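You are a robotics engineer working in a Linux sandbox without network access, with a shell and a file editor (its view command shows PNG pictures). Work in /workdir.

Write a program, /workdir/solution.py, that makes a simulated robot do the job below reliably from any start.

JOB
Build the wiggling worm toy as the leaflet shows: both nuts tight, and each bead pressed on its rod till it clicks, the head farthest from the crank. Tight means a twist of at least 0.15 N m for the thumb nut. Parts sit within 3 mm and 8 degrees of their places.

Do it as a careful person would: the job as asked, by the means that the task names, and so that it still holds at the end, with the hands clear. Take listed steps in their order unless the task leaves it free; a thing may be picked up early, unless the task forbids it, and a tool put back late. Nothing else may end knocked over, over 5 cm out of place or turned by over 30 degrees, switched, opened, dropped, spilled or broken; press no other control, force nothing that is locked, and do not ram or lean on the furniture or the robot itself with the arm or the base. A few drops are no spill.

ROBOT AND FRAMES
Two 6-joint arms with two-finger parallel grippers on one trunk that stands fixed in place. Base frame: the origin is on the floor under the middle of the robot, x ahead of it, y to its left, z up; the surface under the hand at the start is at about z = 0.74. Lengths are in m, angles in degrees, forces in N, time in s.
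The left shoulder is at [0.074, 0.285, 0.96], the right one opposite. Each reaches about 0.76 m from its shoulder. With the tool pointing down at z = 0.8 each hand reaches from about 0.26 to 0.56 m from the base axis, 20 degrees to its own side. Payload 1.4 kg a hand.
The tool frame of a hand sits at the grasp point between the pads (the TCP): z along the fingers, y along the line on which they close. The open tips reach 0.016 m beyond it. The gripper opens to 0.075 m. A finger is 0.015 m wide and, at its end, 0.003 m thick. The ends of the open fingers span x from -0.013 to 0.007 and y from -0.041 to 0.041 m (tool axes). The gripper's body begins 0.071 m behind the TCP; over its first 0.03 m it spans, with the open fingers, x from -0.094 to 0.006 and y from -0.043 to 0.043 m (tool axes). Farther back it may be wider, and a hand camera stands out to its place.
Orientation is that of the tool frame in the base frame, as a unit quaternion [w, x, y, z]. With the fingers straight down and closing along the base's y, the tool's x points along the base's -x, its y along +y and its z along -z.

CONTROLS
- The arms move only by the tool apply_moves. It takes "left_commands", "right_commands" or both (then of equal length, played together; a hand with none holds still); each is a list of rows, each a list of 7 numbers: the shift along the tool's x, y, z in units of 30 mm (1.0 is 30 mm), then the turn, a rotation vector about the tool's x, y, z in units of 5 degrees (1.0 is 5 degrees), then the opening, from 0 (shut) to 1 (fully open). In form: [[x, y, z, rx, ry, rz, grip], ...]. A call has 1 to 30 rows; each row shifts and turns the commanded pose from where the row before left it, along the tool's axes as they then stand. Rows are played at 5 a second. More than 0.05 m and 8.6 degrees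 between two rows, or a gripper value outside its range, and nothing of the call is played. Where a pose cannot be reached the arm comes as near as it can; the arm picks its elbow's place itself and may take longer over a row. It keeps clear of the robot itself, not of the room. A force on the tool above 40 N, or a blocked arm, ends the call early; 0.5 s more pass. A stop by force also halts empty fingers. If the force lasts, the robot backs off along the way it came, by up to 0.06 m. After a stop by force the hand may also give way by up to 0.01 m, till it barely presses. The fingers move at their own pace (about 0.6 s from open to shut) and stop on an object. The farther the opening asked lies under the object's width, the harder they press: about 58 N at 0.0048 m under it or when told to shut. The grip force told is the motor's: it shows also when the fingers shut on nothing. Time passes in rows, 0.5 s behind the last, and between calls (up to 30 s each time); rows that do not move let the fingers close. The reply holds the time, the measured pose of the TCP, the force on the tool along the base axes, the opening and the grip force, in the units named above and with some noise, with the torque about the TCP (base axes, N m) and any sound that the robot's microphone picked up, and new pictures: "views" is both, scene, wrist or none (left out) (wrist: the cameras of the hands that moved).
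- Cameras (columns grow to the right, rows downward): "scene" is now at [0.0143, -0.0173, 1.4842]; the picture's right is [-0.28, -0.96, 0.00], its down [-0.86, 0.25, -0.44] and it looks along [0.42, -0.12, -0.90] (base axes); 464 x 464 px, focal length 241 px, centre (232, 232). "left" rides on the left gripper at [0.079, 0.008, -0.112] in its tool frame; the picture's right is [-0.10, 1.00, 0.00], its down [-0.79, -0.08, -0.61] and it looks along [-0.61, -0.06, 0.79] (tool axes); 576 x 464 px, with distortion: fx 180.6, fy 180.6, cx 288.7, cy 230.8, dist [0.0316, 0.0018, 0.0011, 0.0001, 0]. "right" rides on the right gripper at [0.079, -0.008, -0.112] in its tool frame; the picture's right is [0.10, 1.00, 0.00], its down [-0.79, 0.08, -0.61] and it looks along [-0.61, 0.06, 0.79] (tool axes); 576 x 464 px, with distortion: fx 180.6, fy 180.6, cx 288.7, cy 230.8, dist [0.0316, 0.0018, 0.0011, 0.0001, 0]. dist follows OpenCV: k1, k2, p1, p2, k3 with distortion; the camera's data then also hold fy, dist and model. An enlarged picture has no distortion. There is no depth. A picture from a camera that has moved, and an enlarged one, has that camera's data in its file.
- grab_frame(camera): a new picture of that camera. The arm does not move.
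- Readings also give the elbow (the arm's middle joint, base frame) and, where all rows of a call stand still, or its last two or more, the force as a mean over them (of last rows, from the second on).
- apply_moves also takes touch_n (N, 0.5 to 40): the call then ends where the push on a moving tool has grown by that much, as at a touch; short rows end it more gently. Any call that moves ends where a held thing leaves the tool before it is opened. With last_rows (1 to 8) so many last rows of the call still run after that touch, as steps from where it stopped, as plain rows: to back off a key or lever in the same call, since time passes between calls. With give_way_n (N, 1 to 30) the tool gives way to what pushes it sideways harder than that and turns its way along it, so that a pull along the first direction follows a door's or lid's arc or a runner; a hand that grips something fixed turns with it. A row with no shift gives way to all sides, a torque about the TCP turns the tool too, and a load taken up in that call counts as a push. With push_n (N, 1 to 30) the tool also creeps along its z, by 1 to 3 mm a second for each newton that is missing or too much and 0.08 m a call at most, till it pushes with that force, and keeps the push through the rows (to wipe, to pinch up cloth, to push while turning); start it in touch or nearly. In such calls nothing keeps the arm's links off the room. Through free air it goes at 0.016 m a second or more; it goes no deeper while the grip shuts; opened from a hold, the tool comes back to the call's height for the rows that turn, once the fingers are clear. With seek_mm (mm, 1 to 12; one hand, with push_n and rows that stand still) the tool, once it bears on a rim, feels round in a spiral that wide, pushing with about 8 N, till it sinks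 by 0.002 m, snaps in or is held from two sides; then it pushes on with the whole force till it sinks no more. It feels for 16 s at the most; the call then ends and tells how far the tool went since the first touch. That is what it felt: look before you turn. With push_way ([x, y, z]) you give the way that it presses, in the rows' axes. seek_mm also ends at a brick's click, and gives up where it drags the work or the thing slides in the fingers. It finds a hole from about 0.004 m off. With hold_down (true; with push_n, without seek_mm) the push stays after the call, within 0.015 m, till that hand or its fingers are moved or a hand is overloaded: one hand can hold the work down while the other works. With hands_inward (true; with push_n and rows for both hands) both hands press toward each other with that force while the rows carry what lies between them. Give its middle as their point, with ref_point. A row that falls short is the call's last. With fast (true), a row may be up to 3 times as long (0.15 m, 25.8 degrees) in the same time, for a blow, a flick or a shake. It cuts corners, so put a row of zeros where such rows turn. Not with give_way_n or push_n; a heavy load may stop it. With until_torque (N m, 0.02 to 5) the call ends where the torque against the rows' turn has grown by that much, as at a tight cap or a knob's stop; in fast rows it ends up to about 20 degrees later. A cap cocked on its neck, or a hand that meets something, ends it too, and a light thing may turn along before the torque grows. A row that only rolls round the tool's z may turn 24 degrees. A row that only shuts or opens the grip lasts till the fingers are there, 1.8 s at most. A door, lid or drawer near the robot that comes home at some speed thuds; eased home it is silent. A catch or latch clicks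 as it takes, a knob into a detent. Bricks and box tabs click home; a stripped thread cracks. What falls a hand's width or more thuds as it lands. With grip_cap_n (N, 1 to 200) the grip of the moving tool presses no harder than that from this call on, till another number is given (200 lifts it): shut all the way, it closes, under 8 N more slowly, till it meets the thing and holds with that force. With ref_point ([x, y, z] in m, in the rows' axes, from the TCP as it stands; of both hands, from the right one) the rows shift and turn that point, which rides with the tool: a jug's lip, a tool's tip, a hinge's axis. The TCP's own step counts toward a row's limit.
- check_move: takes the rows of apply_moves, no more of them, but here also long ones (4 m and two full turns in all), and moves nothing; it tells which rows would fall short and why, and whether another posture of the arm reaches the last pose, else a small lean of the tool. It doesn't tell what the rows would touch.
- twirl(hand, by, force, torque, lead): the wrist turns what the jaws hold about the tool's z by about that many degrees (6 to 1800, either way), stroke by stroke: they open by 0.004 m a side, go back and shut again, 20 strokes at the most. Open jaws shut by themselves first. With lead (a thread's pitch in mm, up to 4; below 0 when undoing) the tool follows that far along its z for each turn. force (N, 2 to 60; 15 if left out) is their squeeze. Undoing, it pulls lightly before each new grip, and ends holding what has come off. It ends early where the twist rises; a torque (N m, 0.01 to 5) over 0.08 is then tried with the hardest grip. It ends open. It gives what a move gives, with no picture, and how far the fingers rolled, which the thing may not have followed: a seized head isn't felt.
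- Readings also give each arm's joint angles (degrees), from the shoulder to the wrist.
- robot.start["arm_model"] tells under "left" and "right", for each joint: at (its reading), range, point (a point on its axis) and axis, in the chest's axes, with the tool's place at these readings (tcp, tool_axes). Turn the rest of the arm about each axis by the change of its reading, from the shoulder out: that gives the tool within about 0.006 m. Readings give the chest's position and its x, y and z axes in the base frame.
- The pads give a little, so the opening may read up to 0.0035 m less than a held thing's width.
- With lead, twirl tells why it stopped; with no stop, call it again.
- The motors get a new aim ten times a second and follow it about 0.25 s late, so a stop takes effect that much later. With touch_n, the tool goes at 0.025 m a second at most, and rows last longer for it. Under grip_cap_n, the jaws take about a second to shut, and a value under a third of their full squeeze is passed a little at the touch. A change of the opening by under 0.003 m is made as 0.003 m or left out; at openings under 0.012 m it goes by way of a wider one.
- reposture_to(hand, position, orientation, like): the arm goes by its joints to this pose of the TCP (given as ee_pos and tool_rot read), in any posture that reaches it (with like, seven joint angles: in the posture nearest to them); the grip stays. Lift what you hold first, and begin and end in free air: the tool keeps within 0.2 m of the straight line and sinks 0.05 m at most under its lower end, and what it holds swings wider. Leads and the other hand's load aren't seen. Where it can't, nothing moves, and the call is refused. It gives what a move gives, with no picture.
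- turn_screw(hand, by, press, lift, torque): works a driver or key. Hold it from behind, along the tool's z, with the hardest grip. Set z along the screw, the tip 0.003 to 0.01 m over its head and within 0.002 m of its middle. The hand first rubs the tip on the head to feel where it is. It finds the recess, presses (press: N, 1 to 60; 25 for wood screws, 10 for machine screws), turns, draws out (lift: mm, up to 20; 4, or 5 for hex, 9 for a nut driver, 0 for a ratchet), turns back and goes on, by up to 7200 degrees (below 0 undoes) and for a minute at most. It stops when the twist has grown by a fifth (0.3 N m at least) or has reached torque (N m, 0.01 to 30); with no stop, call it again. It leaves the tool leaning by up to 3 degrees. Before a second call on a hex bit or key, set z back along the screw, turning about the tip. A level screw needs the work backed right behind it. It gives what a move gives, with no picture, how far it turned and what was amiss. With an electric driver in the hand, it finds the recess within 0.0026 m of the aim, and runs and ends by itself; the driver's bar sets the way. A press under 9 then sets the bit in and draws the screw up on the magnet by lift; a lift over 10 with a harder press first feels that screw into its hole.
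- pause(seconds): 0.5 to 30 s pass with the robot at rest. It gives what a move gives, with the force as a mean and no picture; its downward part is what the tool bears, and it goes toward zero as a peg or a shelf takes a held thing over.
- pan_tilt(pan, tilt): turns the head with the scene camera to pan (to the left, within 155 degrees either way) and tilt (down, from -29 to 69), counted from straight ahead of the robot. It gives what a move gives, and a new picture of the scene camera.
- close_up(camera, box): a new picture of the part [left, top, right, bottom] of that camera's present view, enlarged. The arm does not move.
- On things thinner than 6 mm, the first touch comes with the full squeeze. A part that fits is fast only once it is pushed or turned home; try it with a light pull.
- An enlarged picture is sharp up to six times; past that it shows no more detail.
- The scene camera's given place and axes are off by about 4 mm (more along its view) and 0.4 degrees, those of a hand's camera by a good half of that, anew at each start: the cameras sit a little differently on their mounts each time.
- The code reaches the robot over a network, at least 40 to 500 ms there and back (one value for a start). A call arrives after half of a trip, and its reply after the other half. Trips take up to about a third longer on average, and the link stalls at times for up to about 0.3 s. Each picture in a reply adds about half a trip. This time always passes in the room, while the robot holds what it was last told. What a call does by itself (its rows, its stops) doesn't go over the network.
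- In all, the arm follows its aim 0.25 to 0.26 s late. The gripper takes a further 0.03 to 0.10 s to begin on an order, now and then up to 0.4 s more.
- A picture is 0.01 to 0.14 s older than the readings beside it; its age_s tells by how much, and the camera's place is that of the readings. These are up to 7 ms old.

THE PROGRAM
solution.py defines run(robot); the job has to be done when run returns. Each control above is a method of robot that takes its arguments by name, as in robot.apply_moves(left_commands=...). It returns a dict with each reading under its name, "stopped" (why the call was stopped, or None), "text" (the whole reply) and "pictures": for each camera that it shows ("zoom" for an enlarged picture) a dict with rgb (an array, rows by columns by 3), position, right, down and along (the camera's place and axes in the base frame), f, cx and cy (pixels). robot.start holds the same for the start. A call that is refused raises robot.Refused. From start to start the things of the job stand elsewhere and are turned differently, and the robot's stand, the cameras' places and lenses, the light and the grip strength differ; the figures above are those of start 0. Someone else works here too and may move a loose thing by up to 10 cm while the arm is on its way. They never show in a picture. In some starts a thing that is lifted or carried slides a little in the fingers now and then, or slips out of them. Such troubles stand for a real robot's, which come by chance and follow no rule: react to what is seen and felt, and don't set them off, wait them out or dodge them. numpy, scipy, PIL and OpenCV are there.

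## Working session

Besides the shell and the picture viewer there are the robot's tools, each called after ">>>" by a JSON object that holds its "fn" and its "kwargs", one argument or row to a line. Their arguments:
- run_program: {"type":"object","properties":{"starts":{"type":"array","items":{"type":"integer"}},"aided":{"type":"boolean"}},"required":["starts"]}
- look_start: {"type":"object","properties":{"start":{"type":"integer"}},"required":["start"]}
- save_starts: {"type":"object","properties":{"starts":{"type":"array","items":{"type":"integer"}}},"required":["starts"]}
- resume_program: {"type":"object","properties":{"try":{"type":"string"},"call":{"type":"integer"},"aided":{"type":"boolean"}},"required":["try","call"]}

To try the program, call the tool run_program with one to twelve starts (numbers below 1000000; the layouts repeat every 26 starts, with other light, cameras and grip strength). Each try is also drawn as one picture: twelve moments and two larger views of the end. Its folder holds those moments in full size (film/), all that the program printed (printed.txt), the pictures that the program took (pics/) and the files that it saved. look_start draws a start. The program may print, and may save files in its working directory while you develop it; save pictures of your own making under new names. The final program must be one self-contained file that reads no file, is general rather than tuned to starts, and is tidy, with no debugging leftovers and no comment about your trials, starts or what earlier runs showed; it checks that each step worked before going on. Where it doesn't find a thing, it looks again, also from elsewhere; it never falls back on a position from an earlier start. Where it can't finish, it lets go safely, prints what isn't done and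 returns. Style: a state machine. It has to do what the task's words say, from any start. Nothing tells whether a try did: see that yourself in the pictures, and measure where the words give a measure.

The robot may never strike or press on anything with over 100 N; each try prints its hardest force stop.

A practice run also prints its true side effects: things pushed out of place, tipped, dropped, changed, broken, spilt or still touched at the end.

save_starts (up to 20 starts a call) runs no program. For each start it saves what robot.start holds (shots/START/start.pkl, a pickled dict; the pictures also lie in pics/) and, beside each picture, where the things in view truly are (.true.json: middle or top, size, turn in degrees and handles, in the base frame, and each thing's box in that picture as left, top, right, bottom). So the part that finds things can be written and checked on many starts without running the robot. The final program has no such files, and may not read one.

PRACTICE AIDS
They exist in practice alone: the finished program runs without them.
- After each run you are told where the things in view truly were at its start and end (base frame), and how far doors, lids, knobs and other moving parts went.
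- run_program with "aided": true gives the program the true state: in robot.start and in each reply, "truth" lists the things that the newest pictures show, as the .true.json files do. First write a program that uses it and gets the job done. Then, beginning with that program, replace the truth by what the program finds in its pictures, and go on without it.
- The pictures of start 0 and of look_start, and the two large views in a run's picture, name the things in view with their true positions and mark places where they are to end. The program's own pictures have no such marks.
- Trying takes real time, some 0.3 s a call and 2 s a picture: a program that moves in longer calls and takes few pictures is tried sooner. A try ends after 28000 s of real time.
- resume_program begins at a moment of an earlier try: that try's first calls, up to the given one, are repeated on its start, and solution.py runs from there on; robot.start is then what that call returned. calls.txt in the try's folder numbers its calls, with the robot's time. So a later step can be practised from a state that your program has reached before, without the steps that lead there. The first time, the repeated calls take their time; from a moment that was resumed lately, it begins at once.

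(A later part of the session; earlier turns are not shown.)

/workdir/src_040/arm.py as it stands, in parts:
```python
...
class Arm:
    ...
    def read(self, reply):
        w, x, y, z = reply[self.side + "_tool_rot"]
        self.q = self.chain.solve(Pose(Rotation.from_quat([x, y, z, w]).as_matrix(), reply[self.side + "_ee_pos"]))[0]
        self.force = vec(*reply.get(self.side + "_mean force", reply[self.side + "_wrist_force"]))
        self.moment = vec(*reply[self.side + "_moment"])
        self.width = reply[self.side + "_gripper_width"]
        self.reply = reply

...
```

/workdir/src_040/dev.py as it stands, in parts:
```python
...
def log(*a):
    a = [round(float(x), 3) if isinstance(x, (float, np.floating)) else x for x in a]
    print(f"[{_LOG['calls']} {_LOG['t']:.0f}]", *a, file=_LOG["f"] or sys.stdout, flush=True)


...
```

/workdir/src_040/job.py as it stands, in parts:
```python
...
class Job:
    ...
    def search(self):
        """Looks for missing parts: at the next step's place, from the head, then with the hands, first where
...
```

View /workdir/runs/040_start193/film.png

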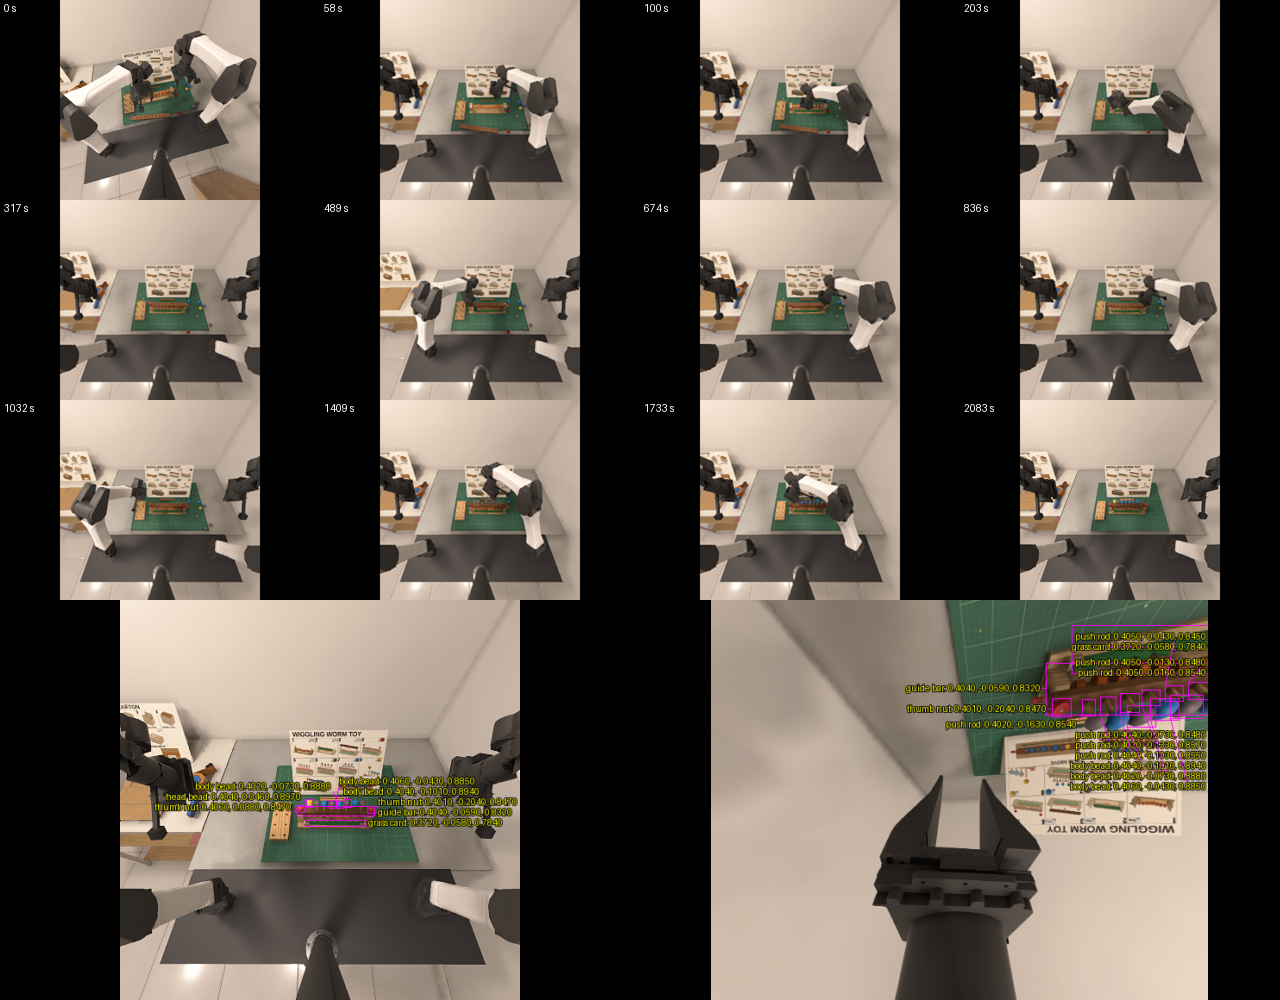

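```bash
cd /workdir; sed -n 88,160p runs/040_start193/log.txt | sed -E 's/ +/ /g' | cut -c1-150; grep -n "def track_toy" -A28 src/find.py
```

```text
[116 150] CHOOSE [('bar', 0)]
[116 150] CHOOSE [('nut', 0)]
[116 150] APPROACH 
[117 157] plan right 2.375 at [ -23.07 -189.18 7. ] [ -5. 20. 151. -28. 54. -44.] pitch [47.97 1.76] 
[120 163] look right [0.82 0.93 1.93] [ 0.43 -0.11 0.23] [1896. 1. 0.09 975. 921. ]
[121 163] seen nut [-0.69 -1.12 -0.02] [ 0.99 1.33 -0.18] 0.847 127 sw -0.724
[121 163] TAKE 
[125 168] look right [-0.32 -0.05 0.79] [ 0.17 -0.02 0.02] [1387. 1. 0.09 697. 688. ]
[128 171] gripped 24.2 [1.09 0.37 0.16] 56.7
[130 173] look right [-0.33 0.83 -0.24] [0.15 0.03 0.15] [1877. 1. 0.08 971. 906. ]
[131 173] in hand [-0.8 -0.13 -0.37] [-0.39 0.42 -0.11] [ 5.13 5.15 -2.8 ] 0.581 61 0.739
[131 173] INSERT 
[135 183] look right no grid None [1740. 1. 0.12 892. 848. ]
[135 183] toy bar [5.53 0.8 ] 1.815 0.246 33
[135 183] TROUBLE Hindered("the toy isn't seen where it was")
[135 183] RECOVER 
[135 183] INSERT 
[138 187] look right [-1.11 -0.83 -3.2 ] [-0.77 0.01 0.44] [307. 1. 0.09 77. 230. ]
[138 187] toy bar [1.19 0.48] 0.071 0.85 113
[139 187] in hand [-0.07 0.08 -0.9 ] [ 0.03 -4.36 0.77] [ 2.13 1.93 -0.09] 0.38 41 0.759
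[141 190] look right [-0.86 0.4 -0.68] [-0.15 -0.02 0.34] [327. 1. 0.07 87. 240. ]
[143 192] hover [ 0.08 -0.57 17.21]
[144 194] miss [ 0.81 1.16 13.34] entry 15.0
[146 196] look right [ 0.33 -0.77 -0.75] [-0.11 -0.02 0.15] [317. 1. 0.07 41. 276. ]
[146 196] miss [ 1.77 1.42 13.54] entry 15.0
[147 198] miss [-0.57 -0.09 13.42] entry 15.0
[149 201] look right [-0.28 -0.35 -0.87] [-0.12 0.01 0.25] [404. 1. 0.11 123. 281. ]
[149 201] miss [ 0.26 0.16 13.4 ] entry 15.0
[150 203] miss [-0.55 0.48 13.43] entry 15.0
[152 206] look right [-0.1 -0.52 -0.87] [-0.14 0.02 0.15] [406. 1. 0.11 124. 282. ]
[152 206] miss [ 0.57 0.12 13.43] entry 15.0
[153 208] miss [-0.18 -0.17 13.28] entry 15.0
[153 208] miss [-0.18 -0.17 13.28] entry 15.0
[156 210] look right no grid None [1741. 1. 0.13 900. 841. ]
[156 210] toy bar [2.78 0.02] -0.464 0.473 61
[157 210] in hand [ 0.11 0.07 -0.2 ] [ 0.23 -0.87 0.2 ] [-2.03 -1.82 1.06] 0.618 34 0.745
[159 213] look right no grid None [1741. 1. 0.13 900. 841. ]
[160 214] hover [-0.06 -0.51 18.73]
[161 215] miss [-1.26 1.04 14.94] entry 15.0
[163 218] look right [-0.33 -0.87 -1.45] [-0.33 -0.01 0.31] [323. 1. 0.08 51. 272. ]
[163 218] miss [-0.53 1.34 13.84] entry 15.0
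[164 220] miss [-0.34 1.43 14.08] entry 15.0
[166 223] look right [-0.32 0.02 -0.66] [-0.11 -0.01 0.24] [320. 1. 0.07 44. 276. ]
[166 223] miss [-0.15 0.09 13.92] entry 15.0
[167 225] miss [-0.25 0.3 13.35] entry 15.0
[169 228] look right [-0.5 0.12 -0.79] [-0.16 -0.01 0.19] [310. 1. 0.06 50. 260. ]
[169 228] miss [ 1.16 0.74 14.08] entry 15.0
[170 230] miss [-0.16 -0.72 13.49] entry 15.0
[170 230] miss [-0.16 -0.72 13.49] entry 15.0
[173 231] look right no grid None [1700. 1. 0.12 908. 792. ]
[173 231] toy bar [-2.11 0.59] -0.264 0.481 65
[174 231] in hand [-0.18 -0.1 0.19] [-0.21 0.82 0.38] [ 0.45 0.34 -0.22] 0.712 79 0.712
[176 234] look right no grid None [1700. 1. 0.12 908. 792. ]
[179 238] hover [-1.26 -0.19 16.97]
[180 239] miss [-1.27 -0.18 14.5 ] entry 15.0
[182 241] look right [-0.32 -0.65 -1.48] [-0.32 -0.03 0.35] [417. 1. 0.12 121. 296. ]
[182 241] miss [-1.25 -0.77 13.35] entry 15.0
[183 244] miss [-0.77 2.14 13.4 ] entry 15.0
[185 246] look right [ 0.05 -0.44 -0.85] [-0.12 0.03 0.12] [324. 1. 0.07 36. 288. ]
[185 246] miss [-0.77 0.03 13.63] entry 15.0
[186 249] miss [-0.88 -1.34 13.44] entry 15.0
[188 251] look right [ 0.2 -0.49 -0.24] [-0.11 -0.05 0.11] [326. 1. 0.06 36. 290. ]
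[188 251] miss [-0.67 0.08 13.52] entry 15.0
[189 254] miss [-0.97 0.65 13.67] entry 15.0
[189 254] miss [-0.97 0.65 13.67] entry 15.0
[192 255] look right no grid None [1707. 1. 0.13 902. 805. ]
[192 255] toy bar [2.95 1.26] -0.508 0.374 49
[192 255] TROUBLE Hindered("the toy isn't seen where it was")
[192 255] RECOVER 
[192 255] SET_DOWN 
[194 264] look right [-0.37 1.27 0.42] [0.4 0.04 0.16] [1344. 1. 0.09 619. 724. ]
[195 264] in hand [ 0.09 -0.01 0.01] [0.07 0.05 0.14] [-0.19 -0.21 -0. ] 0.723 81 0.723
[198 267] look right no grid None [1344. 1. 0.09 619. 724. ]
197:    def track_toy(self, views):
198-        """Follows the toy, which is light and slides: by its bar once that is on, else by its frame.
199-        Tells whether the views show it."""
200-        bar = self.fitted("bar", 0)
201-        kind, on_toy = ("bar", self.toy.inv() @ bar.pose) if bar else ("frame", Pose())
202-        pose = self.toy @ on_toy  # DEV
203-
204-        def fit_from(toy, reaches):
205-            return self.fit(views, kind, toy @ on_toy, reaches, mm(4, 4, 0), (0, 0, 1.5))
206-
207-        fit = fit_from(self.toy, FINE)
208-        for span in (15, 40, 100):
209-            if fit.share < (0.56 if span == 15 else 0.45):
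210-                guesses = [self.toy, *self.seek(views, "frame", self.toy, mm(span, span, 0), (0, 0, min(0.4 * span, 30)))]
211-                other = max((fit_from(guess, WIDE) for guess in guesses), key=lambda f: f.share)
212-                fit = other if other.share > fit.share + 0.05 else fit
213-        log("   toy", kind, (pose.inv() @ fit.pose).p[:2] * 1e3, np.degrees(rotvec(pose.R.T @ fit.pose.R)[2]), fit.share, fit.count)  # DEV
214-        dbg("toy", views, fit, toy=self.toy, pose=fit.pose)  # DEV
215-        if fit.share > (0.34 if self.fitted("rod", 0) else 0.4) and fit.count > 40:
216-            self.move_toy(fit.pose @ on_toy.inv())
217-            return True
218-        return False
219-
220-    def track_cams(self, views):
221-        """Follows the camshaft, which turns under a hard push on a rod, and what rides on it."""
222-        def shape(x, view):
223-            eye = self.toy.inv() @ view.pose.p
224-            rows = np.vstack([flanks(c - CAM_HALF * EY, c + CAM_HALF * EY, CAM_R, eye, 6) for c in cam_middles(x[0])])
225-            return placed(self.toy, rows), np.ones(len(rows), bool)
```

```bash
cd /workdir; python3 tools/show.py 040_start193 0135_toy 0138_toy c=2 s=520 2>&1 | tail -2; sed -n '/^def find_mat/,$p' src/view.py; grep -n "def fit_grid" -B32 -A42 src/*.py | cut -d- -f3- | cut -c1-170 | head -90
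```

```text
def grow(mask, n):
    return ~shrink(~mask, n)


def grid_points(view):
    """Points on the mat's printed lines: places, normals (pixels) and how much ink they hold."""
    ok = shrink(grow(shrink(view.mat_mask(), 1), 3), 7)
    grey = np.log(view.img[..., 0] + view.img[..., 1] + view.img[..., 2] + 10)
    g = cv2.GaussianBlur(grey, (0, 0), 1.1)
    gx, gy = (cv2.Sobel(g, -1, *k, scale=0.125) for k in ((1, 0), (0, 1)))
    xx, yy, xy = (cv2.Sobel(g, -1, *k, scale=0.25) for k in ((2, 0), (0, 2), (1, 1)))
    curve = np.hypot((xx - yy) / 2, xy) - (xx + yy) / 2
    a, b = (cv2.GaussianBlur(t, (0, 0), 2.5) for t in (2 * gx * gy, gx * gx - gy * gy))
    power = cv2.GaussianBlur(gx * gx + gy * gy, (0, 0), 2.5)
    theta = np.arctan2(a, b) / 2
    nx, ny = np.cos(theta), np.sin(theta)
    t = (gx * nx + gy * ny) / np.maximum(curve, 1e-6)
    ok &= (np.abs(t) < 0.6) & (curve > 0.012) & (np.hypot(a, b) > 0.6 * power)
    ok[:4], ok[-4:], ok[:, :4], ok[:, -4:] = False, False, False, False
    v, u = np.nonzero(ok)
    n = np.stack([nx[v, u], ny[v, u]], 1).astype(float)
    uv = np.stack([u, v], 1) + t[v, u, None] * n
    ink = view.sample(uv, g) - np.maximum(view.sample(uv + 3.5 * n, g), view.sample(uv - 3.5 * n, g))
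    keep = np.nonzero(ink > max(0.045, 0.45 * np.percentile(ink, 90)))[0] if len(ink) else []
    keep = keep[::1 + len(keep) // 2500]
    return uv[keep], n[keep], ink[keep]


def tukey(r, limit):
    return np.clip(1 - (r / limit) ** 2, 0, None) ** 2


src/view.py:124:def fit_grid(views, mat, guess, spread=0.02, twist=8.0):
    """Pose of a camera from the mat's grid in its views, near a guess that is good to spread (m) and
    twist (degrees). Gives the pose and its information matrix (shift, turn), or None."""
    rays, planes, focal = [], [], []
    for view in views:
        uv, n, _ = grid_points(view)
        d = np.c_[(uv - view.c) / view.f, np.ones(len(uv))]
        rays.append(d)
        planes.append(np.c_[n, -np.sum(n * d[:, :2], 1)])
        focal.append(np.full(len(uv), view.f))
    rays, planes, focal = np.vstack(rays), np.vstack(planes), np.concatenate(focal)
    start = mat.inv() @ guess
    R, p = start.R, start.p.copy()
    low = (rays @ R[2]) / np.linalg.norm(rays, axis=1) < -0.35
    rays, planes, focal = rays[low], planes[low], focal[low]
    if len(rays) < 80:
        return None
    planes = planes / np.linalg.norm(planes, axis=1, keepdims=True)
    index = np.arange(len(rays))
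    for limit in (0.25, 0.18, 0.12, 0.08, 0.06, 0.05):
        n = planes @ R.T
        along = np.argmin(np.abs(n[:, :2]), 1)
        r, J = n[index, along], np.cross(n, np.eye(3)[along])
        if twist < 1.5:
            break
        w = tukey(r, limit) / 0.1 ** 2
        hold = np.radians(twist) ** -2
        R = rot(-np.linalg.solve(J.T @ (J * w[:, None]) + hold * np.eye(3),
                                 J.T @ (w * r) + hold * rotvec(R @ start.R.T))) @ R
    keep = np.abs(r) < 0.08
    rays, across, focal = rays[keep], 1 - along[keep], focal[keep]
    if min(np.sum(across == 0), np.sum(across == 1)) < 25:
        return None
    index = np.arange(len(rays))
    d = rays @ R.T
    slope = -d[index, across] / d[:, 2]
    bins, found = 50, []
    offsets = wrap(-(np.arange(bins) + 0.5) * GRID / bins, GRID)
    kernel = np.fft.rfft(np.exp(-0.5 * (wrap(np.arange(bins), bins) / 1.2) ** 2))
    for dz in np.arange(-spread * 1.5, spread * 1.5 + 1e-9, min(p[2] / 150, spread / 2)):
        shift, score = vec(0, 0, dz), 0.0
        for k in (0, 1):
            phase = (p[k] + (p[2] + dz) * slope[across == k]) % GRID
```

View /workdir/v/a.png

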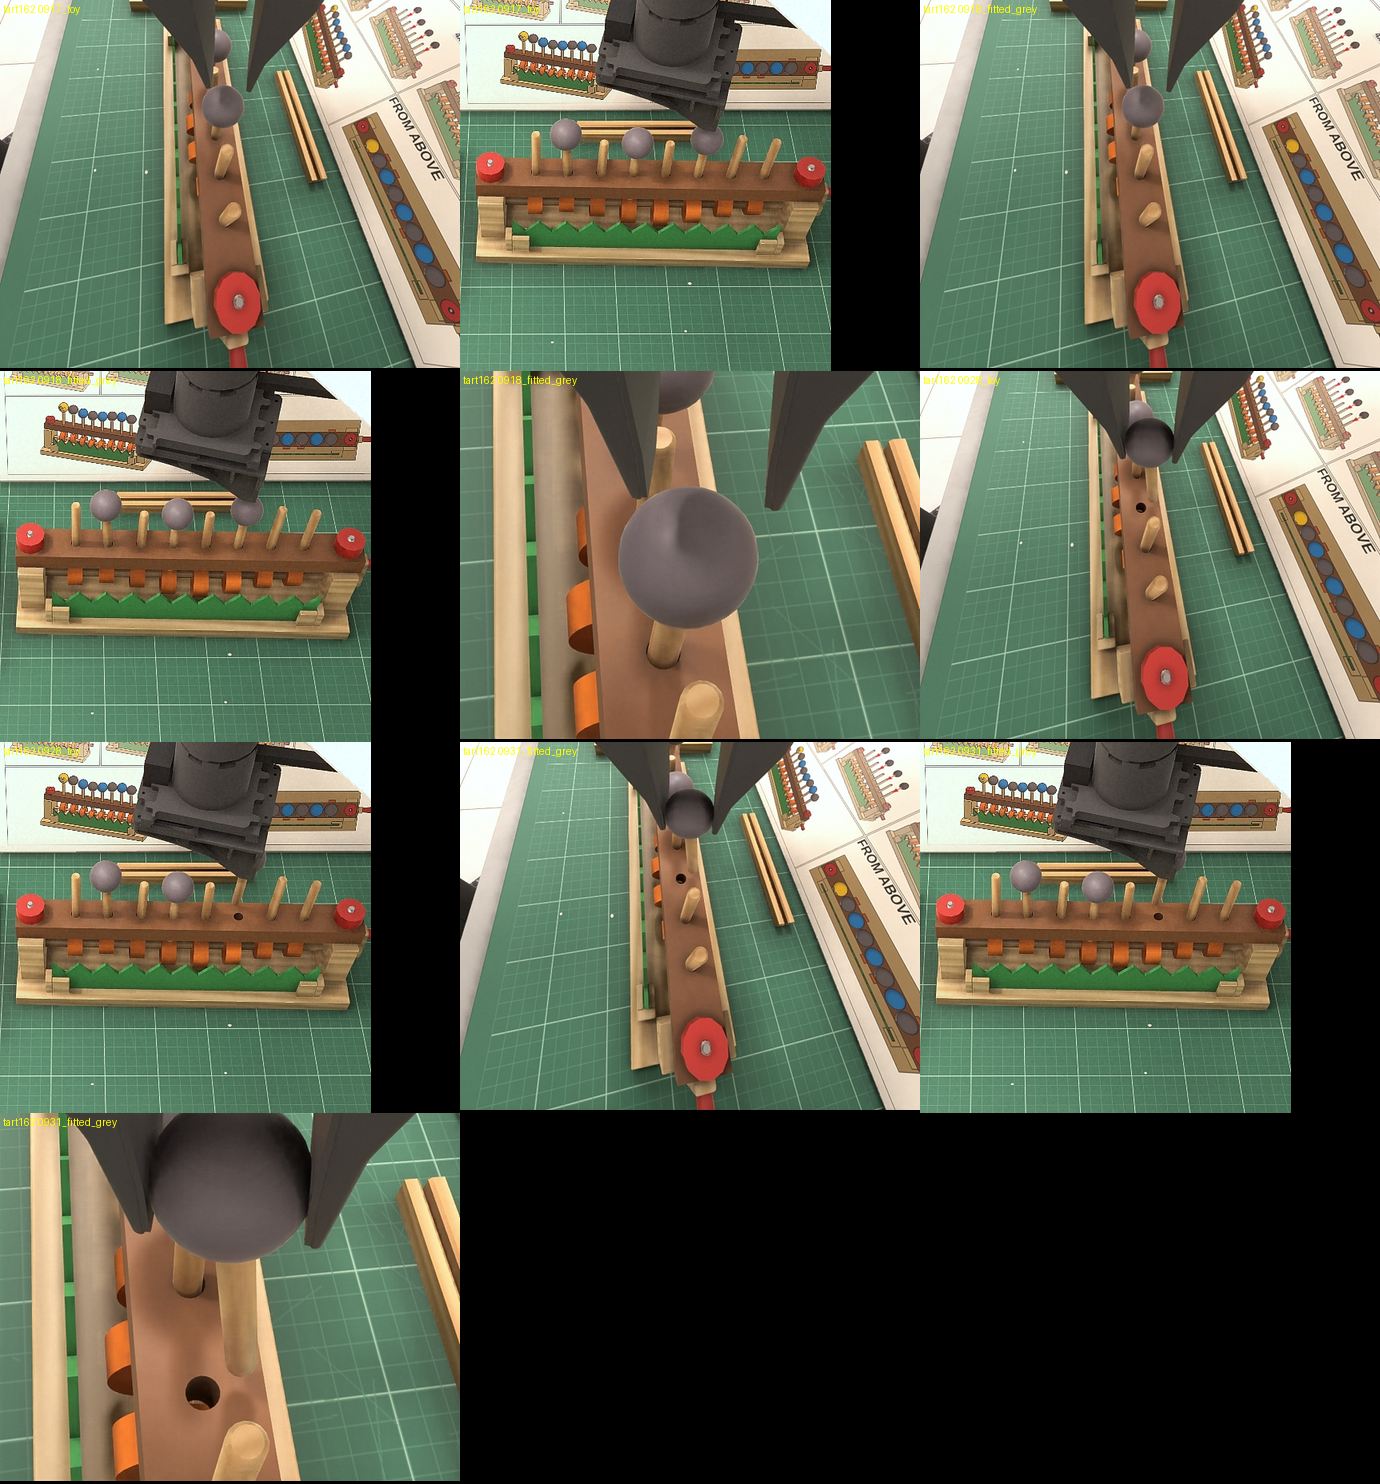

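```bash
cd /workdir; ls -la v/a.png; ls runs/040_start193/dbg | sed -n 1,200p | grep "^01[3-5]" | tr '\n' ' '; python3 tools/show.py 040_start193 '0135_toy*' '0138_toy*' c=4 s=400; ls -la v/a.png; sed -n 167,190p src/view.py
```

```text
-rw-r--r-- 1 agent agent 2133971 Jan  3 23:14 v/a.png
0131_hand_nut.pkl 0135_toy.pkl 0138_toy.pkl 0139_hand_nut.pkl 0156_toy.pkl 0157_hand_nut.pkl -rw-r--r-- 1 agent agent 2133971 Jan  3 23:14 v/a.png
            votes = np.fft.irfft(np.fft.rfft(np.histogram(phase, bins, (0, GRID))[0]) * kernel, bins)
            votes *= np.exp(-0.1 * (offsets / spread) ** 2)
            shift[k], score = offsets[np.argmax(votes)], score + votes.max()
        found.append((score * np.exp(-0.03 * (dz / spread) ** 2), shift))
    p = p + max(found, key=lambda f: f[0])[1]
    hold = np.diag([spread ** -2] * 3 + [np.radians(twist) ** -2] * 3)
    line = np.eye(3)[1 - across]
    for limit in (10, 7, 5, 3.5, 2.5, 1.5, 1.2, 1.0):
        d = rays @ R.T
        to = np.tile(-p, (len(d), 1))
        to[index, across] += GRID * np.round((p[across] - p[2] * d[index, across] / d[:, 2]) / GRID)
        n = np.cross(to, line)
        gain = focal / np.linalg.norm((n @ R)[:, :2], axis=1)
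        r = gain * np.sum(n * d, 1)
        J = gain[:, None] * np.c_[-np.cross(line, d), np.cross(d, n)]
        w = tukey(r, limit)
        info = J.T @ (J * w[:, None])
        step = -np.linalg.solve(info + hold, J.T @ (w * r) + hold @ np.r_[p - start.p, rotvec(R @ start.R.T)])
        p, R = p + step[:3], rot(step[3:]) @ R
    good = np.abs(r) < 0.8
    fit_grid.last = (len(r), good.mean(), np.std(r[good]), np.sum(good & (across == 0)), np.sum(good & (across == 1)))  # DEV
    if good.mean() < 0.82 or min(np.sum(good & (across == 0)), np.sum(good & (across == 1))) < 25:
        return None
    return mat @ Pose(R, p), infobash:  6254 Killed                     python3 tools/show.py 040_start193 '0135_toy*' '0138_toy*' c=4 s=400
```

```bash
cd /workdir; free -m; ps aux --sort=-rss | head -5 | cut -c1-200; cat tools/show.py | head -40
```

```text
               total        used        free      shared  buff/cache   available
Mem:            3984         267        3817          13          48        3717
Swap:              0           0           0
USER       PID %CPU %MEM    VSZ   RSS TTY      STAT START   TIME COMMAND
root         1  1.1  0.3  65536 13608 ?        S<Ll Jan03   2:42 /process_api --firecracker-init --addr 0.0.0.0:2024 --max-ws-buffer-size 32768 --block-local-connections --log-vsock-port 5002 --contro
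agent     6274  0.0  0.1   7112  4220 ?        R    00:20   0:00 ps aux --sort=-rss
agent     6276  0.0  0.0   7696  3412 ?        S    00:20   0:00 cut -c1-200
"""show.py run pattern... : montage of dbg views with fit marks"""
import sys,glob,pickle,cv2,numpy as np
sys.path.insert(0,'/workdir/tools')
from d import mont
args=sys.argv[1:]; opt={a.split('=')[0]:float(a.split('=')[1]) for a in args if '=' in a}; args=[a for a in args if '=' not in a]
ims=[];labels=[]
for pat in args[1:]:
    for f in sorted(glob.glob(f'/workdir/runs/{args[0]}/dbg/*{pat}*.pkl')):
        V,extra=pickle.load(open(f,'rb'))
        if 'v' in opt: V=[V[int(opt['v'])]]
        for v in V:
            im=cv2.imdecode(v['jpg'],1)[...,::-1].copy()
            if v['marks'] is not None and opt.get('m',1):
                for p,g in zip(*v['marks']): cv2.circle(im,(int(p[0]*8),int(p[1]*8)),9,(0,255,255) if g else (255,0,255),-1,cv2.LINE_AA,3)
            if v['pts'] is not None and opt.get('m',1):
                c=(np.array(v['pts'])-v['p'])@v['R']; uv=v['f']*c[:,:2]/np.maximum(c[:,2:],1e-3)+v['c']
                for p in np.clip(uv,-1e4,1e4): cv2.circle(im,(int(p[0]*8),int(p[1]*8)),9,(255,255,255),-1,cv2.LINE_AA,3)
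            ims.append(im[::-1,::-1] if im.shape[1]>500 else im); labels.append(f.split('/')[-3][-7:]+' '+f.split('/')[-1][:-4])
n=int(opt.get('n',12)); k=int(opt.get('k',0))
print(len(ims)); mont(ims[k:k+n],int(opt.get('c',3)),opt.get('s',.85),labels=labels[k:k+n])
```

```bash
cd /workdir; python3 tools/show.py 040_start193 0135_toy 0138_toy c=4 s=.7
```

```text
4
```

View /workdir/v/a.png

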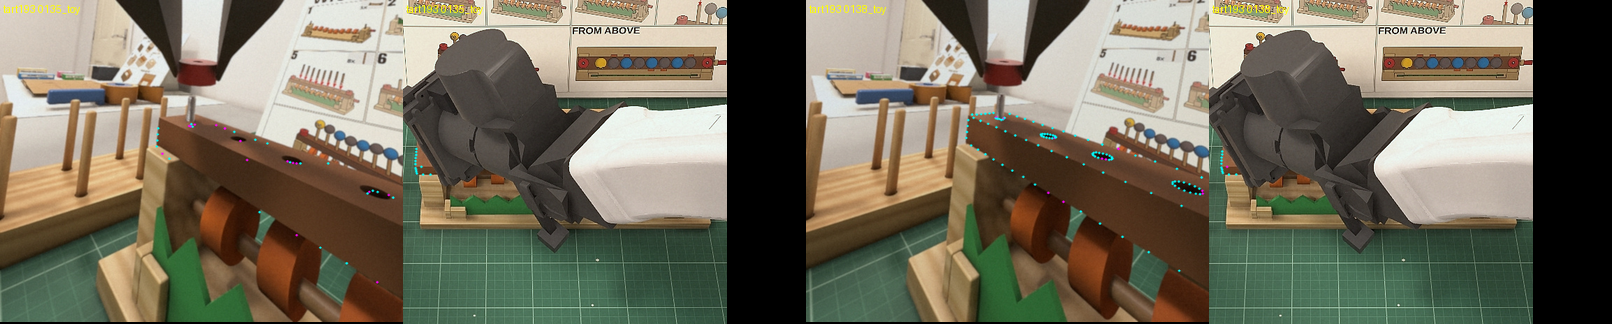

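```bash
cd /workdir; cat > tools/s6.py <<'EOF'
import re,sys,glob,collections,numpy as np
rows=[]; ng=collections.Counter()
for d in sorted(glob.glob('/workdir/runs/'+sys.argv[1])):
    try: L=open(d+'/log.txt').read().splitlines()
    except: continue
    st=None; cur=None
    for l in L:
        m=re.match(r'\[\d+ \d+\] ([A-Z_]+) ',l)
        if m and m[1]!='TROUBLE': st=m[1]
        m=re.search(r"CHOOSE \[\('(\w+)', (\d)",l)
        if m: step=(m[1],int(m[2]))
        m=re.search(r' plan (\w+) (\S+) .*pitch \[ *(\S+)',l)
        if m: cur=dict(run=d[-12:],step=step,arm=m[1][0],cost=float(m[2]),pitch=float(m[3]),hov=0,ng=0,n=[],home='array' not in l); rows.append(cur)
        if 'no grid' in l: ng[st]+=1
        if st=='INSERT' and cur:
            cur['hov']+=' hover ' in l; cur['ng']+='no grid' in l
            m=re.search(r' look \w+ \[.*\] \[.*\] \[(.*)\]',l)
            if m: cur['n'].append(min(map(float,m[1].split()[3:])))
print(ng)
for r in rows:
    if r['home'] and r['n'] and (r['ng'] or min(r['n'])<150 or r['hov']>2): print(r['run'],r['step'],r['arm'],r['cost'],r['pitch'],'hov',r['hov'],'ng',r['ng'],'min',min(r['n']))
for k in ('card','bar','nut','rod','grey','blue','head'):
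    R=[r for r in rows if r['step'][0]==k and r['hov']]
    print(k,len(R),'pitch',np.percentile([r['pitch'] for r in R],[0,10,50,90,97,100]).round(),'hov',np.bincount([r['hov'] for r in R]))
EOF
python3 tools/s6.py '0[34][4790]_*'
```

```text
Counter({'TAKE': 66, 'SET_DOWN': 30, 'INSERT': 21, 'APPROACH': 15, 'EXAMINE': 11, 'RELEASE': 3, 'CALIBRATE': 2, 'SCREW': 1})
/030_start61 ('card', 0) r 8.053 32.52 hov 7 ng 0 min 563.0
034_start107 ('nut', 0) r 1.69 34.0 hov 2 ng 0 min 123.0
034_start107 ('rod', 5) r 0.493 34.0 hov 1 ng 0 min 77.0
034_start107 ('rod', 4) r 0.643 40.0 hov 1 ng 1 min 45.0
034_start113 ('rod', 6) r 0.938 46.0 hov 1 ng 0 min 136.0
034_start113 ('rod', 4) l 0.686 40.0 hov 2 ng 0 min 120.0
034_start113 ('grey', 3) r 1.177 40.0 hov 4 ng 0 min 461.0
034_start114 ('rod', 5) r 0.5 34.0 hov 1 ng 0 min 33.0
034_start114 ('rod', 4) r 0.679 40.0 hov 1 ng 3 min 52.0
034_start115 ('nut', 0) r 2.651 45.97 hov 1 ng 0 min 124.0
034_start127 ('rod', 4) r 0.523 34.0 hov 1 ng 0 min 26.0
034_start128 ('head', 0) r 1.21 40.0 hov 4 ng 0 min 434.0
037_start131 ('nut', 0) r 1.593 33.97 hov 2 ng 0 min 132.0
037_start131 ('rod', 5) r 0.495 34.0 hov 1 ng 0 min 65.0
037_start131 ('rod', 4) r 0.679 40.0 hov 1 ng 0 min 47.0
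037_start132 ('nut', 0) r 2.669 40.79 hov 1 ng 1 min 36.0
037_start134 ('rod', 2) l 0.339 28.0 hov 1 ng 0 min 114.0
037_start136 ('rod', 5) r 0.481 34.0 hov 1 ng 1 min 25.0
037_start136 ('rod', 4) r 0.693 40.0 hov 1 ng 1 min 32.0
037_start142 ('nut', 0) l 1.447 27.98 hov 3 ng 0 min 647.0
037_start142 ('rod', 6) r 0.667 40.0 hov 1 ng 0 min 141.0
037_start143 ('rod', 3) l 0.354 28.0 hov 1 ng 0 min 73.0
037_start143 ('rod', 2) l 0.322 28.0 hov 1 ng 0 min 87.0
037_start143 ('head', 0) r 6.091 42.53 hov 3 ng 0 min 148.0
039_start157 ('nut', 0) r 1.618 33.99 hov 2 ng 0 min 126.0
039_start157 ('rod', 5) r 0.577 34.0 hov 1 ng 0 min 138.0
039_start157 ('rod', 4) l 0.623 40.0 hov 2 ng 0 min 126.0
039_start158 ('head', 0) l 0.996 22.0 hov 3 ng 0 min 558.0
039_start173 ('head', 0) r 1.188 34.0 hov 3 ng 0 min 303.0
040_start185 ('rod', 5) r 0.482 34.0 hov 1 ng 0 min 60.0
040_start185 ('rod', 4) r 0.666 40.0 hov 1 ng 3 min 122.0
040_start192 ('rod', 5) r 0.504 34.0 hov 1 ng 0 min 147.0
040_start192 ('grey', 5) r 1.337 40.0 hov 2 ng 0 min 61.0
040_start193 ('nut', 0) r 2.375 47.97 hov 3 ng 6 min 36.0
040_start193 ('nut', 0) r 2.061 44.0 hov 1 ng 0 min 122.0
040_start194 ('blue', 4) r 1.744 34.0 hov 10 ng 0 min 516.0
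040_start195 ('grey', 5) r 0.934 34.0 hov 7 ng 0 min 521.0
040_start195 ('head', 0) r 6.265 42.53 hov 4 ng 0 min 157.0
040_start196 ('rod', 4) r 0.446 28.0 hov 1 ng 0 min 142.0
040_start201 ('rod', 5) r 0.703 40.0 hov 2 ng 5 min 65.0
card 56 pitch [16. 16. 28. 34. 34. 34.] hov [ 0 53  2  0  0  0  0  1]
bar 47 pitch [16. 16. 22. 29. 38. 40.] hov [ 0 47]
nut 93 pitch [-18. -10.  25.  34.  42.  48.] hov [ 0 87  4  2]
rod 360 pitch [16. 22. 28. 40. 40. 46.] hov [  0 347  13]
grey 180 pitch [-26.  16.  28.  34.  40.  46.] hov [  0 171   7   0   1   0   0   1]
blue 135 pitch [10. 16. 22. 34. 40. 46.] hov [  0 125   9   0   0   0   0   0   0   0   1]
head 45 pitch [22. 22. 34. 40. 42. 43.] hov [ 0 35  5  3  2]
```

```bash
cd /workdir; n=$(grep -n "CHOOSE \[('blue', 4" runs/040_start194/log.txt | head -1 | cut -d: -f1); sed -n "$n,+130p" runs/040_start194/log.txt | grep -v " look \| toy bar" | sed -E 's/ +/ /g; s/^\[([0-9]+) [0-9]+\]/\1/; s/\[0. 0. 0.\]//' | cut -c1-130 | tr '\n' ';' | cut -c1-6000
```

```text
1014 CHOOSE [('blue', 4)];1014 APPROACH ;1014 plan right 1.744 at [ 200.09 -292.87 12.5 ] [-7. 70. 46. 28. 85. -3.] pitch [34. -0.] ;1018 seen blue [-0.25 -0.07 0. ]  0.764 110 sw 1.142;1018 hole 0.039;1018 TAKE ;1025 gripped 26.5 [0.15 0.22 0.26] 56.7;1028 in hand [-0.1 -0. -0.08] [ 1.62 0.21 -0.62] 0.602 53 0.756;1028 INSERT ;1033 in hand [ 1.14 -0.19 -0.31] [-1.17 -0.19 0.31] 0.784 80 0.784;1034 seen rod [-0.69 -0.05 -0.13] [-0.52 -1.83 0.01] 0.742 46 sw 0.298;1039 hover [-1.97 -0.73 17.7 ];1040 miss [ 3.17 1.54 16.29] entry 16.5;1042 miss [ 0.85 0.75 17.03] entry 16.5;1043 miss [ 1.55 0.95 17.08] entry 16.5;1043 miss [ 1.55 0.95 17.08] entry 16.5;1047 in hand [ 0.32 -0.03 -0.05] [-0.35 -0.03 0.06] 0.905 95 0.914;1048 seen rod [ 1.39 0.15 -0.03] [-0.2 4.25 -0.08] 0.708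 46 sw 0.14;1052 hover [-0.09 -0.51 20.49];1053 miss [ 1.7 1.36 16.78] entry 16.5;1055 miss [ 0.58 0.71 17.17] entry 16.5;1056 miss [-0.41 0.85 17.42] entry 16.5;1056 miss [-0.41 0.85 17.42] entry 16.5;1060 in hand [-0.08 0.04 -0.05] [0.09 0.04 0.05] 0.86 92 0.86;1061 seen rod [-2. 0.39 0.07] [-1.14 -5.48 0.15] 0.765 52 sw 0.433;1064 hover [-1.57 -0.06 19.23];1065 miss [ 0.43 1.11 16.4 ] entry 16.5;1067 miss [ 0.17 1.37 16.99] entry 16.5;1068 miss [-0.73 0.9 16.79] entry 16.5;1068 miss [-0.73 0.9 16.79] entry 16.5;1072 in hand [-0.17 0.01 0.05] [ 0.17 0.01 -0.05] 0.895 94 0.887;1073 seen rod [ 2.32 -0.24 -0.09] [ 0.24 6.08 -0.18] 0.857 48 sw 0.071;1076 hover [-0.43 -0.28 20.13];1077 miss [ 1.31 1.13 17.03] entry 16.5;1079 miss [ 1.52 -0.02 16.94] entry 16.5;1080 miss [-0.1 0.89 17.23] entry 16.5;1080 miss [-0.1 0.89 17.23] entry 16.5;1084 in hand [ 0.21 -0.04 -0.01] [-0.22 -0.04 0.01] 0.914 96 0.914;1085 seen rod [-0.2 0.22 0.01] [-0.56 0.11 0.05] 0.817 49 sw 0.09;1088 hover [ 1.12 0.08 20.13];1089 miss [ 2.34 0. 17.12] entry 16.5;1091 miss [ 2.27 1.03 17.2 ] entry 16.5;1092 miss [ 1.6 1.07 17.38] entry 16.5;1092 miss [ 1.6 1.07 17.38] entry 16.5;1096 in hand [0.22 0.01 0. ] [-0.23 0.01 -0. ] 0.84 89 0.84;1097 seen rod [-1.8 0.47 -0.05] [-1.47 -5.88 0.16] 0.794 54 sw -0.034;1100 hover [-1.11 0.73 19.76];1101 miss [ 0.69 1.54 16.93] entry 16.5;1103 miss [ 1.67 2.01 17.42] entry 16.5;1104 miss [ 0.26 1.84 17.66] entry 16.5;1104 miss [ 0.26 1.84 17.66] entry 16.5;1108 in hand [-0.19 -0.03 -0.02] [ 0.2 -0.03 0.02] 0.915 97 0.906;1109 seen rod [1.9 0.04 0.02] [ 0.36 5.41 -0.07] 0.867 52 sw 0.752;1112 hover [-1.07 -1.12 18.82];1113 miss [-0.66 -2.4 14.3 ] entry 16.5;1114 miss [-1.05 0.08 11.67] entry 16.5;1115 miss [ 0.42 2.81 10.28] entry 16.5;1116 miss [ 0.75 2.76 10.49] entry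 16.5;1118 miss [ 2.03 0.59 11.42] entry 16.5;1119 miss [ 0.56 1.59 11.33] entry 16.5;1119 miss [ 0.56 1.59 11.33] entry 16.5;1120 TROUBLE Hindered("the part doesn't go in");1120 RECOVER ;1120 INSERT ;1125 in hand [ 0.36 0.01 -0.02] [-0.37 -0. 0.03] 0.863 88 0.845;1126 seen rod [-1.7 -0.26 0.1 ] [ 0.01 -3.45 0.03] 0.746 50 sw -0.052;1128 hover [-0.34 -0.08 18.6 ];1129 miss [ 0.71 1.14 16.29] entry 16.5;1131 miss [ 0.36 0.74 16.69] entry 16.5;1132 miss [-0.93 0.02 16.95] entry 16.5;1132 miss [-0.93 0.02 16.95] entry 16.5;1136 in hand [-0.35 0.01 -0. ] [ 0.39 0.01 -0.01] 0.924 97 0.924;1137 seen rod [ 1.54 0.39 -0.1 ] [-0.01 3.34 -0.15] 0.817 49 sw 0.659;1142 hover [ 0.47 -0.77 19.61];1143 miss [-1.02 -0.09 12.39] entry 16.5;1144 miss [ 1.84 2.77 10.78] entry 16.5;1145 miss [ 2.36 3.45 10.4 ] entry 16.5;1147 miss [ 2.24 1.2 11.04] entry 16.5;1148 miss [ 0.77 0.96 10.59] entry 16.5;1148 miss [ 0.77 0.96 10.59] entry 16.5;1152 in hand [ 0.16 0.05 -0.08] [-0.19 0.05 0.09] 0.808 84 0.788;1153 seen rod [-0.64 -0.43 -0.05] [ 0.1 -2.85 0.19] 0.887 55 sw 0.743;1157 hover [-0.89 -0.02 18.76];1158 miss [-1.81 0.19 12.92] entry 16.5;1159 miss [1.68 0.22 9.39] entry 16.5;1160 miss [3.23 2.8 8.59] entry 16.5;1162 miss [-0.51 0.37 2.12] entry 16.5;1162 miss [-0.51 0.37 2.12] entry 16.5;
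```

```bash
cd /workdir; python3 tools/show.py 040_start194 1018_loose 1033_hand 1047_hand 1072_hand 1152_hand v=-1 c=5 s=.6 m=0; cp v/a.png v/b.png; n=$(grep -n "CHOOSE \[('grey', 5" runs/040_start195/log.txt | head -1 | cut -d: -f1); sed -n "$n,+110p" runs/040_start195/log.txt | grep -v " look \| toy bar" | sed -E 's/ +/ /g; s/^\[([0-9]+) [0-9]+\]/\1/; s/\[0. 0. 0.\]//; s/ entry.*//' | cut -c1-130 | tr '\n' ';' | cut -c1-3000; grep -n "def home" -A22 src/find.py; cat src/bead.py | sed -n 1,50p
```

```text
5
912 CHOOSE [('grey', 5)];912 APPROACH ;913 plan right 0.934 at [ -51.13 -265.18 12.5 ] [ 19. 27. 129. -12. 92. 2.] pitch [34. -0.] ;917 seen grey [-0.62 -0.22 0. ]  0.764 110 sw 0.609;917 hole 0.061;917 TAKE ;922 gripped 25.8 [-1.12 -0.14 -0.79] 57.6;925 in hand [-0.07 -0.17 0.27] [ 0.88 -0.02 -0.75] 0.482 41 0.628;925 INSERT ;930 in hand [ 0.42 0.07 -0.23] [-1.17 -0.29 0.35] 0.893 75 0.929;931 seen rod [-1.16 0.1 -0.01] [-0.06 -3.12 -0. ] 0.84 121 sw 0.47;933 hover [-0.69 -0.91 18.85];934 miss [-1.32 -0.06 12.6 ];935 miss [1.89 1.29 9.55];936 miss [3.72 2.5 9.34];938 miss [ 2.35 2.81 10.34];939 miss [0.51 1.74 9.94];939 miss [0.51 1.74 9.94];943 in hand [-0.02 0. 0.01] [-1.36 -0.44 0.23] 0.957 88 0.952;944 seen rod [-0.03 1.69 0.08] [-3.43 0.09 -0.16] 0.875 119 sw 0.585;949 hover [-0.5 0.08 19.29];950 miss [ 2.08 1.36 15.86];952 miss [-0.5 1.55 16.53];953 miss [-0.09 -0.1 16.4 ];953 miss [-0.09 -0.1 16.4 ];957 in hand [ 0.12 -0.01 -0.03] [-1.36 -0.45 0.25] 0.92 80 0.893;958 seen rod [ 0.01 -0.59 -0.01] [ 1.28 -0.01 0.04] 0.847 116 sw 0.617;961 hover [-1.76 -0.07 18.16];962 miss [ 1.18 1.21 15.92];964 miss [-1.25 0.95 16.34];965 miss [-0.77 1.03 16.25];965 miss [-0.77 1.03 16.25];969 in hand [-0.13 -0.01 0.02] [-1.23 -0.41 0.22] 0.908 79 0.893;970 seen rod [ 0.01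 0.28 -0.07] [-0.6 -0.11 -0.02] 0.87 120 sw 0.836;975 hover [-1.13 -0.47 18.11];976 miss [ 0.57 1.11 15.79];978 miss [-1.28 0.65 16.52];979 miss [ 0.36 0.19 16.1 ];979 miss [ 0.36 0.19 16.1 ];983 in hand [-0.03 -0.01 0.02] [ 0.04 0. -0.02] 0.922 83 0.922;984 seen rod [0.57 0.17 0.1 ] [-0.17 1.13 0.07] 0.839 115 sw 0.759;989 hover [ 1.49 0.45 18.93];990 miss [ 1.43 -0.15 14.04];991 miss [1.44 0.6 9.71];992 miss [3.54 2.61 8.85];994 miss [1.83 0.48 9.71];995 miss [1.28 0.13 9.17];995 miss [1.28 0.13 9.17];999 in hand [ 0.13 0.04 -0.12] [-1.39 -0.4 0.33] 0.862 75 0.843;1000 seen rod [ 0.04 0.08 -0.05] [-0.48 -0.05 -0.11] 0.878 122 sw 0.593;1005 hover [-0.09 0.91 19.74];1006 miss [ 2.03 1.72 15.9 ];1008 miss [-1.43 3.08 16.35];1009 miss [-0.65 0.79 15.87];1009 miss [-0.65 0.79 15.87];1013 in hand [ 0.04 -0.02 0.02] [-0.03 -0.03 -0.02] 0.924 85 0.924;1014 seen rod [-0.4 -0.06 0.03] [ 0.25 -0.45 0.03] 0.861 118 sw 0.713;1017 hover [ 0.15 -0.62 19.25];1018 miss [-0.96 -1.48 12.39];1019 miss [ 1.73 -0.02 8.15];1020 miss [1.87 3.23 7.33];1022 miss [ 1.92 -1.42 4.06];1023 miss [ 2.24 -0.34 1.91];1023 miss [ 2.24 -0.34 1.91];1026 in hand [ 0.33 0.01 -0.2 ] [-0.83 -0.25 0.31] 0.647 55 0.663;1026 miss [ 2.67 -1.63 2.33];1026 RELEASE ;1031 seen grey [ 1.1 -0.66 0.35]  0.812 147 sw 0.508;1031 placed grey 5 [ 1.04 -0.61 1.35] 0.0;1031 CHOOSE [('grey', 5)];1031 PRESS ;1031 press right [ 43. 51. 47. 64. 89. -92.] pitch [-0. 16.];1036 seen grey [ 0.34 -0.64 0.7 ]  0.897 131 sw 0.38;1036 placed grey 5 [ 1.4 -1.24 2.05] 0.0;
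96:    def home(self, kind, place, short=0.0):
97-        """Where a part belongs, or so far short of that, and how much higher it first meets what takes it."""
98-        if kind in BEADS:
99-            top = self.fitted("rod", place).pose @ (ROD_HALF * EZ)
100-            return Pose(self.toy.R, top - BEAD_SEAT * EZ), BEAD_FLAT + BEAD_SEAT
101-        if kind == "rod":
102-            x, y, z = cam_middles(self.phase)[place]
103-            z += np.sqrt(CAM_R ** 2 - max(abs(x) - 0.003, 0) ** 2)
104-            point, entry = vec(0, y, z + ROD_HALF), BAR_TOP - z
105-        elif kind == "nut":
106-            point, entry = vec(0, STUD_Y[place], BAR_TOP + NUT_HALF), STUD_TOP - BAR_TOP
107-        elif kind == "bar":
108-            point, entry = (BAR_TOP - BAR_HALF[2]) * EZ, STUD_TOP - POSTS[0][1][2]
109-        else:
110-            point, entry = CARD_HOME, SLOTS[0][1][2] - CARD_HOME[2]
111-        return self.toy @ Pose(None, point + short * EZ), entry - short
112-
113-    def is_home(self, part, proud=0.0):
114-        """Whether a fitted part is at its place, or stands at most so far proud of it. A bead sways with its rod."""
115-        off = self.home(part.kind, part.place)[0].inv() @ part.pose
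116-        log("   placed", part.kind, part.place, off.p * 1e3, angle(off.R[:, 2], EZ))  # DEV
117-        aside = 0.008 if part.kind in BEADS else 0.0035
118-        return norm(off.p[:2]) < aside and -0.0035 < off.p[2] < proud + 0.0035 and angle(off.R[:, 2], EZ) < 8


# ---------------------------------------------------------------- which way a bead lies
# A bead's hole opens along its -z, and the head looks along its -x. Rings on a bead: how far out, and radius.
BORE, MOUTH, PUPIL, WHITE = mm(11.15, 4.25), mm(12.4, 5.48), mm(15.05, 1.62), mm(14.43, 3.88)
EYES = np.array([turn(EZ, side) @ turn(EY, 18.2) @ -EX for side in (20.9, -20.9)])


def spread_ways(n):
    """Directions spread evenly all round."""
    z, a = np.linspace(-1, 1, n + 2)[1:-1], np.arange(n) * np.pi * (3 - np.sqrt(5))
    return np.c_[np.sqrt(1 - z * z) * np.cos(a), np.sqrt(1 - z * z) * np.sin(a), z]


def shown(view, middle, ways, least):
    """Which directions from a bead's middle face the camera by a least cosine, with no finger in between."""
    free = view.sample(view.project(middle + BEAD_R * ways), view.blocked) < 0.5
    return free & (ways @ unit(view.pose.p - middle) > least)


def on_rings(view, image, middle, ways, out, radius):
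    """Samples of an image on a ring round each of many directions from a bead's middle."""
    u = np.cross(ways, EZ)
    u /= np.linalg.norm(u, axis=1, keepdims=True)
    a = np.arange(12)[:, None] * np.pi / 6
    spokes = u[:, None] * np.cos(a) + np.cross(ways, u)[:, None] * np.sin(a)
    return view.sample(view.project(middle + out * ways[:, None] + radius * spokes), image)


def fit_marks(view, guess, ways, rings, least):
    """A bead's pose from rings round some of its own directions, or None where the view doesn't bear them out."""
    rows = np.vstack([ring(out * way, way, radius, 20) for way in ways for out, radius in rings])

    def shape(x, _):
        return placed(guess.turned(rot(x)), rows), np.repeat(shown(view, guess.p, ways @ guess.R.T, 0.28), 40)

    fit = Fit([view], shape, 0 * EZ, [0.08] * 3, mm(1.2, 0.8, 0.5, 0.4))
    log("   marks", np.degrees(fit.x), fit.share, fit.count)  # DEV
    return guess.turned(rot(fit.x)) if fit.share > least else None


def darkest_spot(view, middle):
    """How much darker than round it the spot of a bead is that looks most like its hole, and its direction."""
    ways, tone = spread_ways(3000), np.log(view.img.sum(2) + 20)
    around, within = (on_rings(view, tone, middle, ways, *size) for size in (mm(12, 7.2), mm(11.5, 3)))
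    darker = np.sort(around - within, 1)[:, 2] * shown(view, middle, ways, 0.3)
    return darker.max(), ways[np.argmax(darker)]


def pose_by_hole(view, middle):
```

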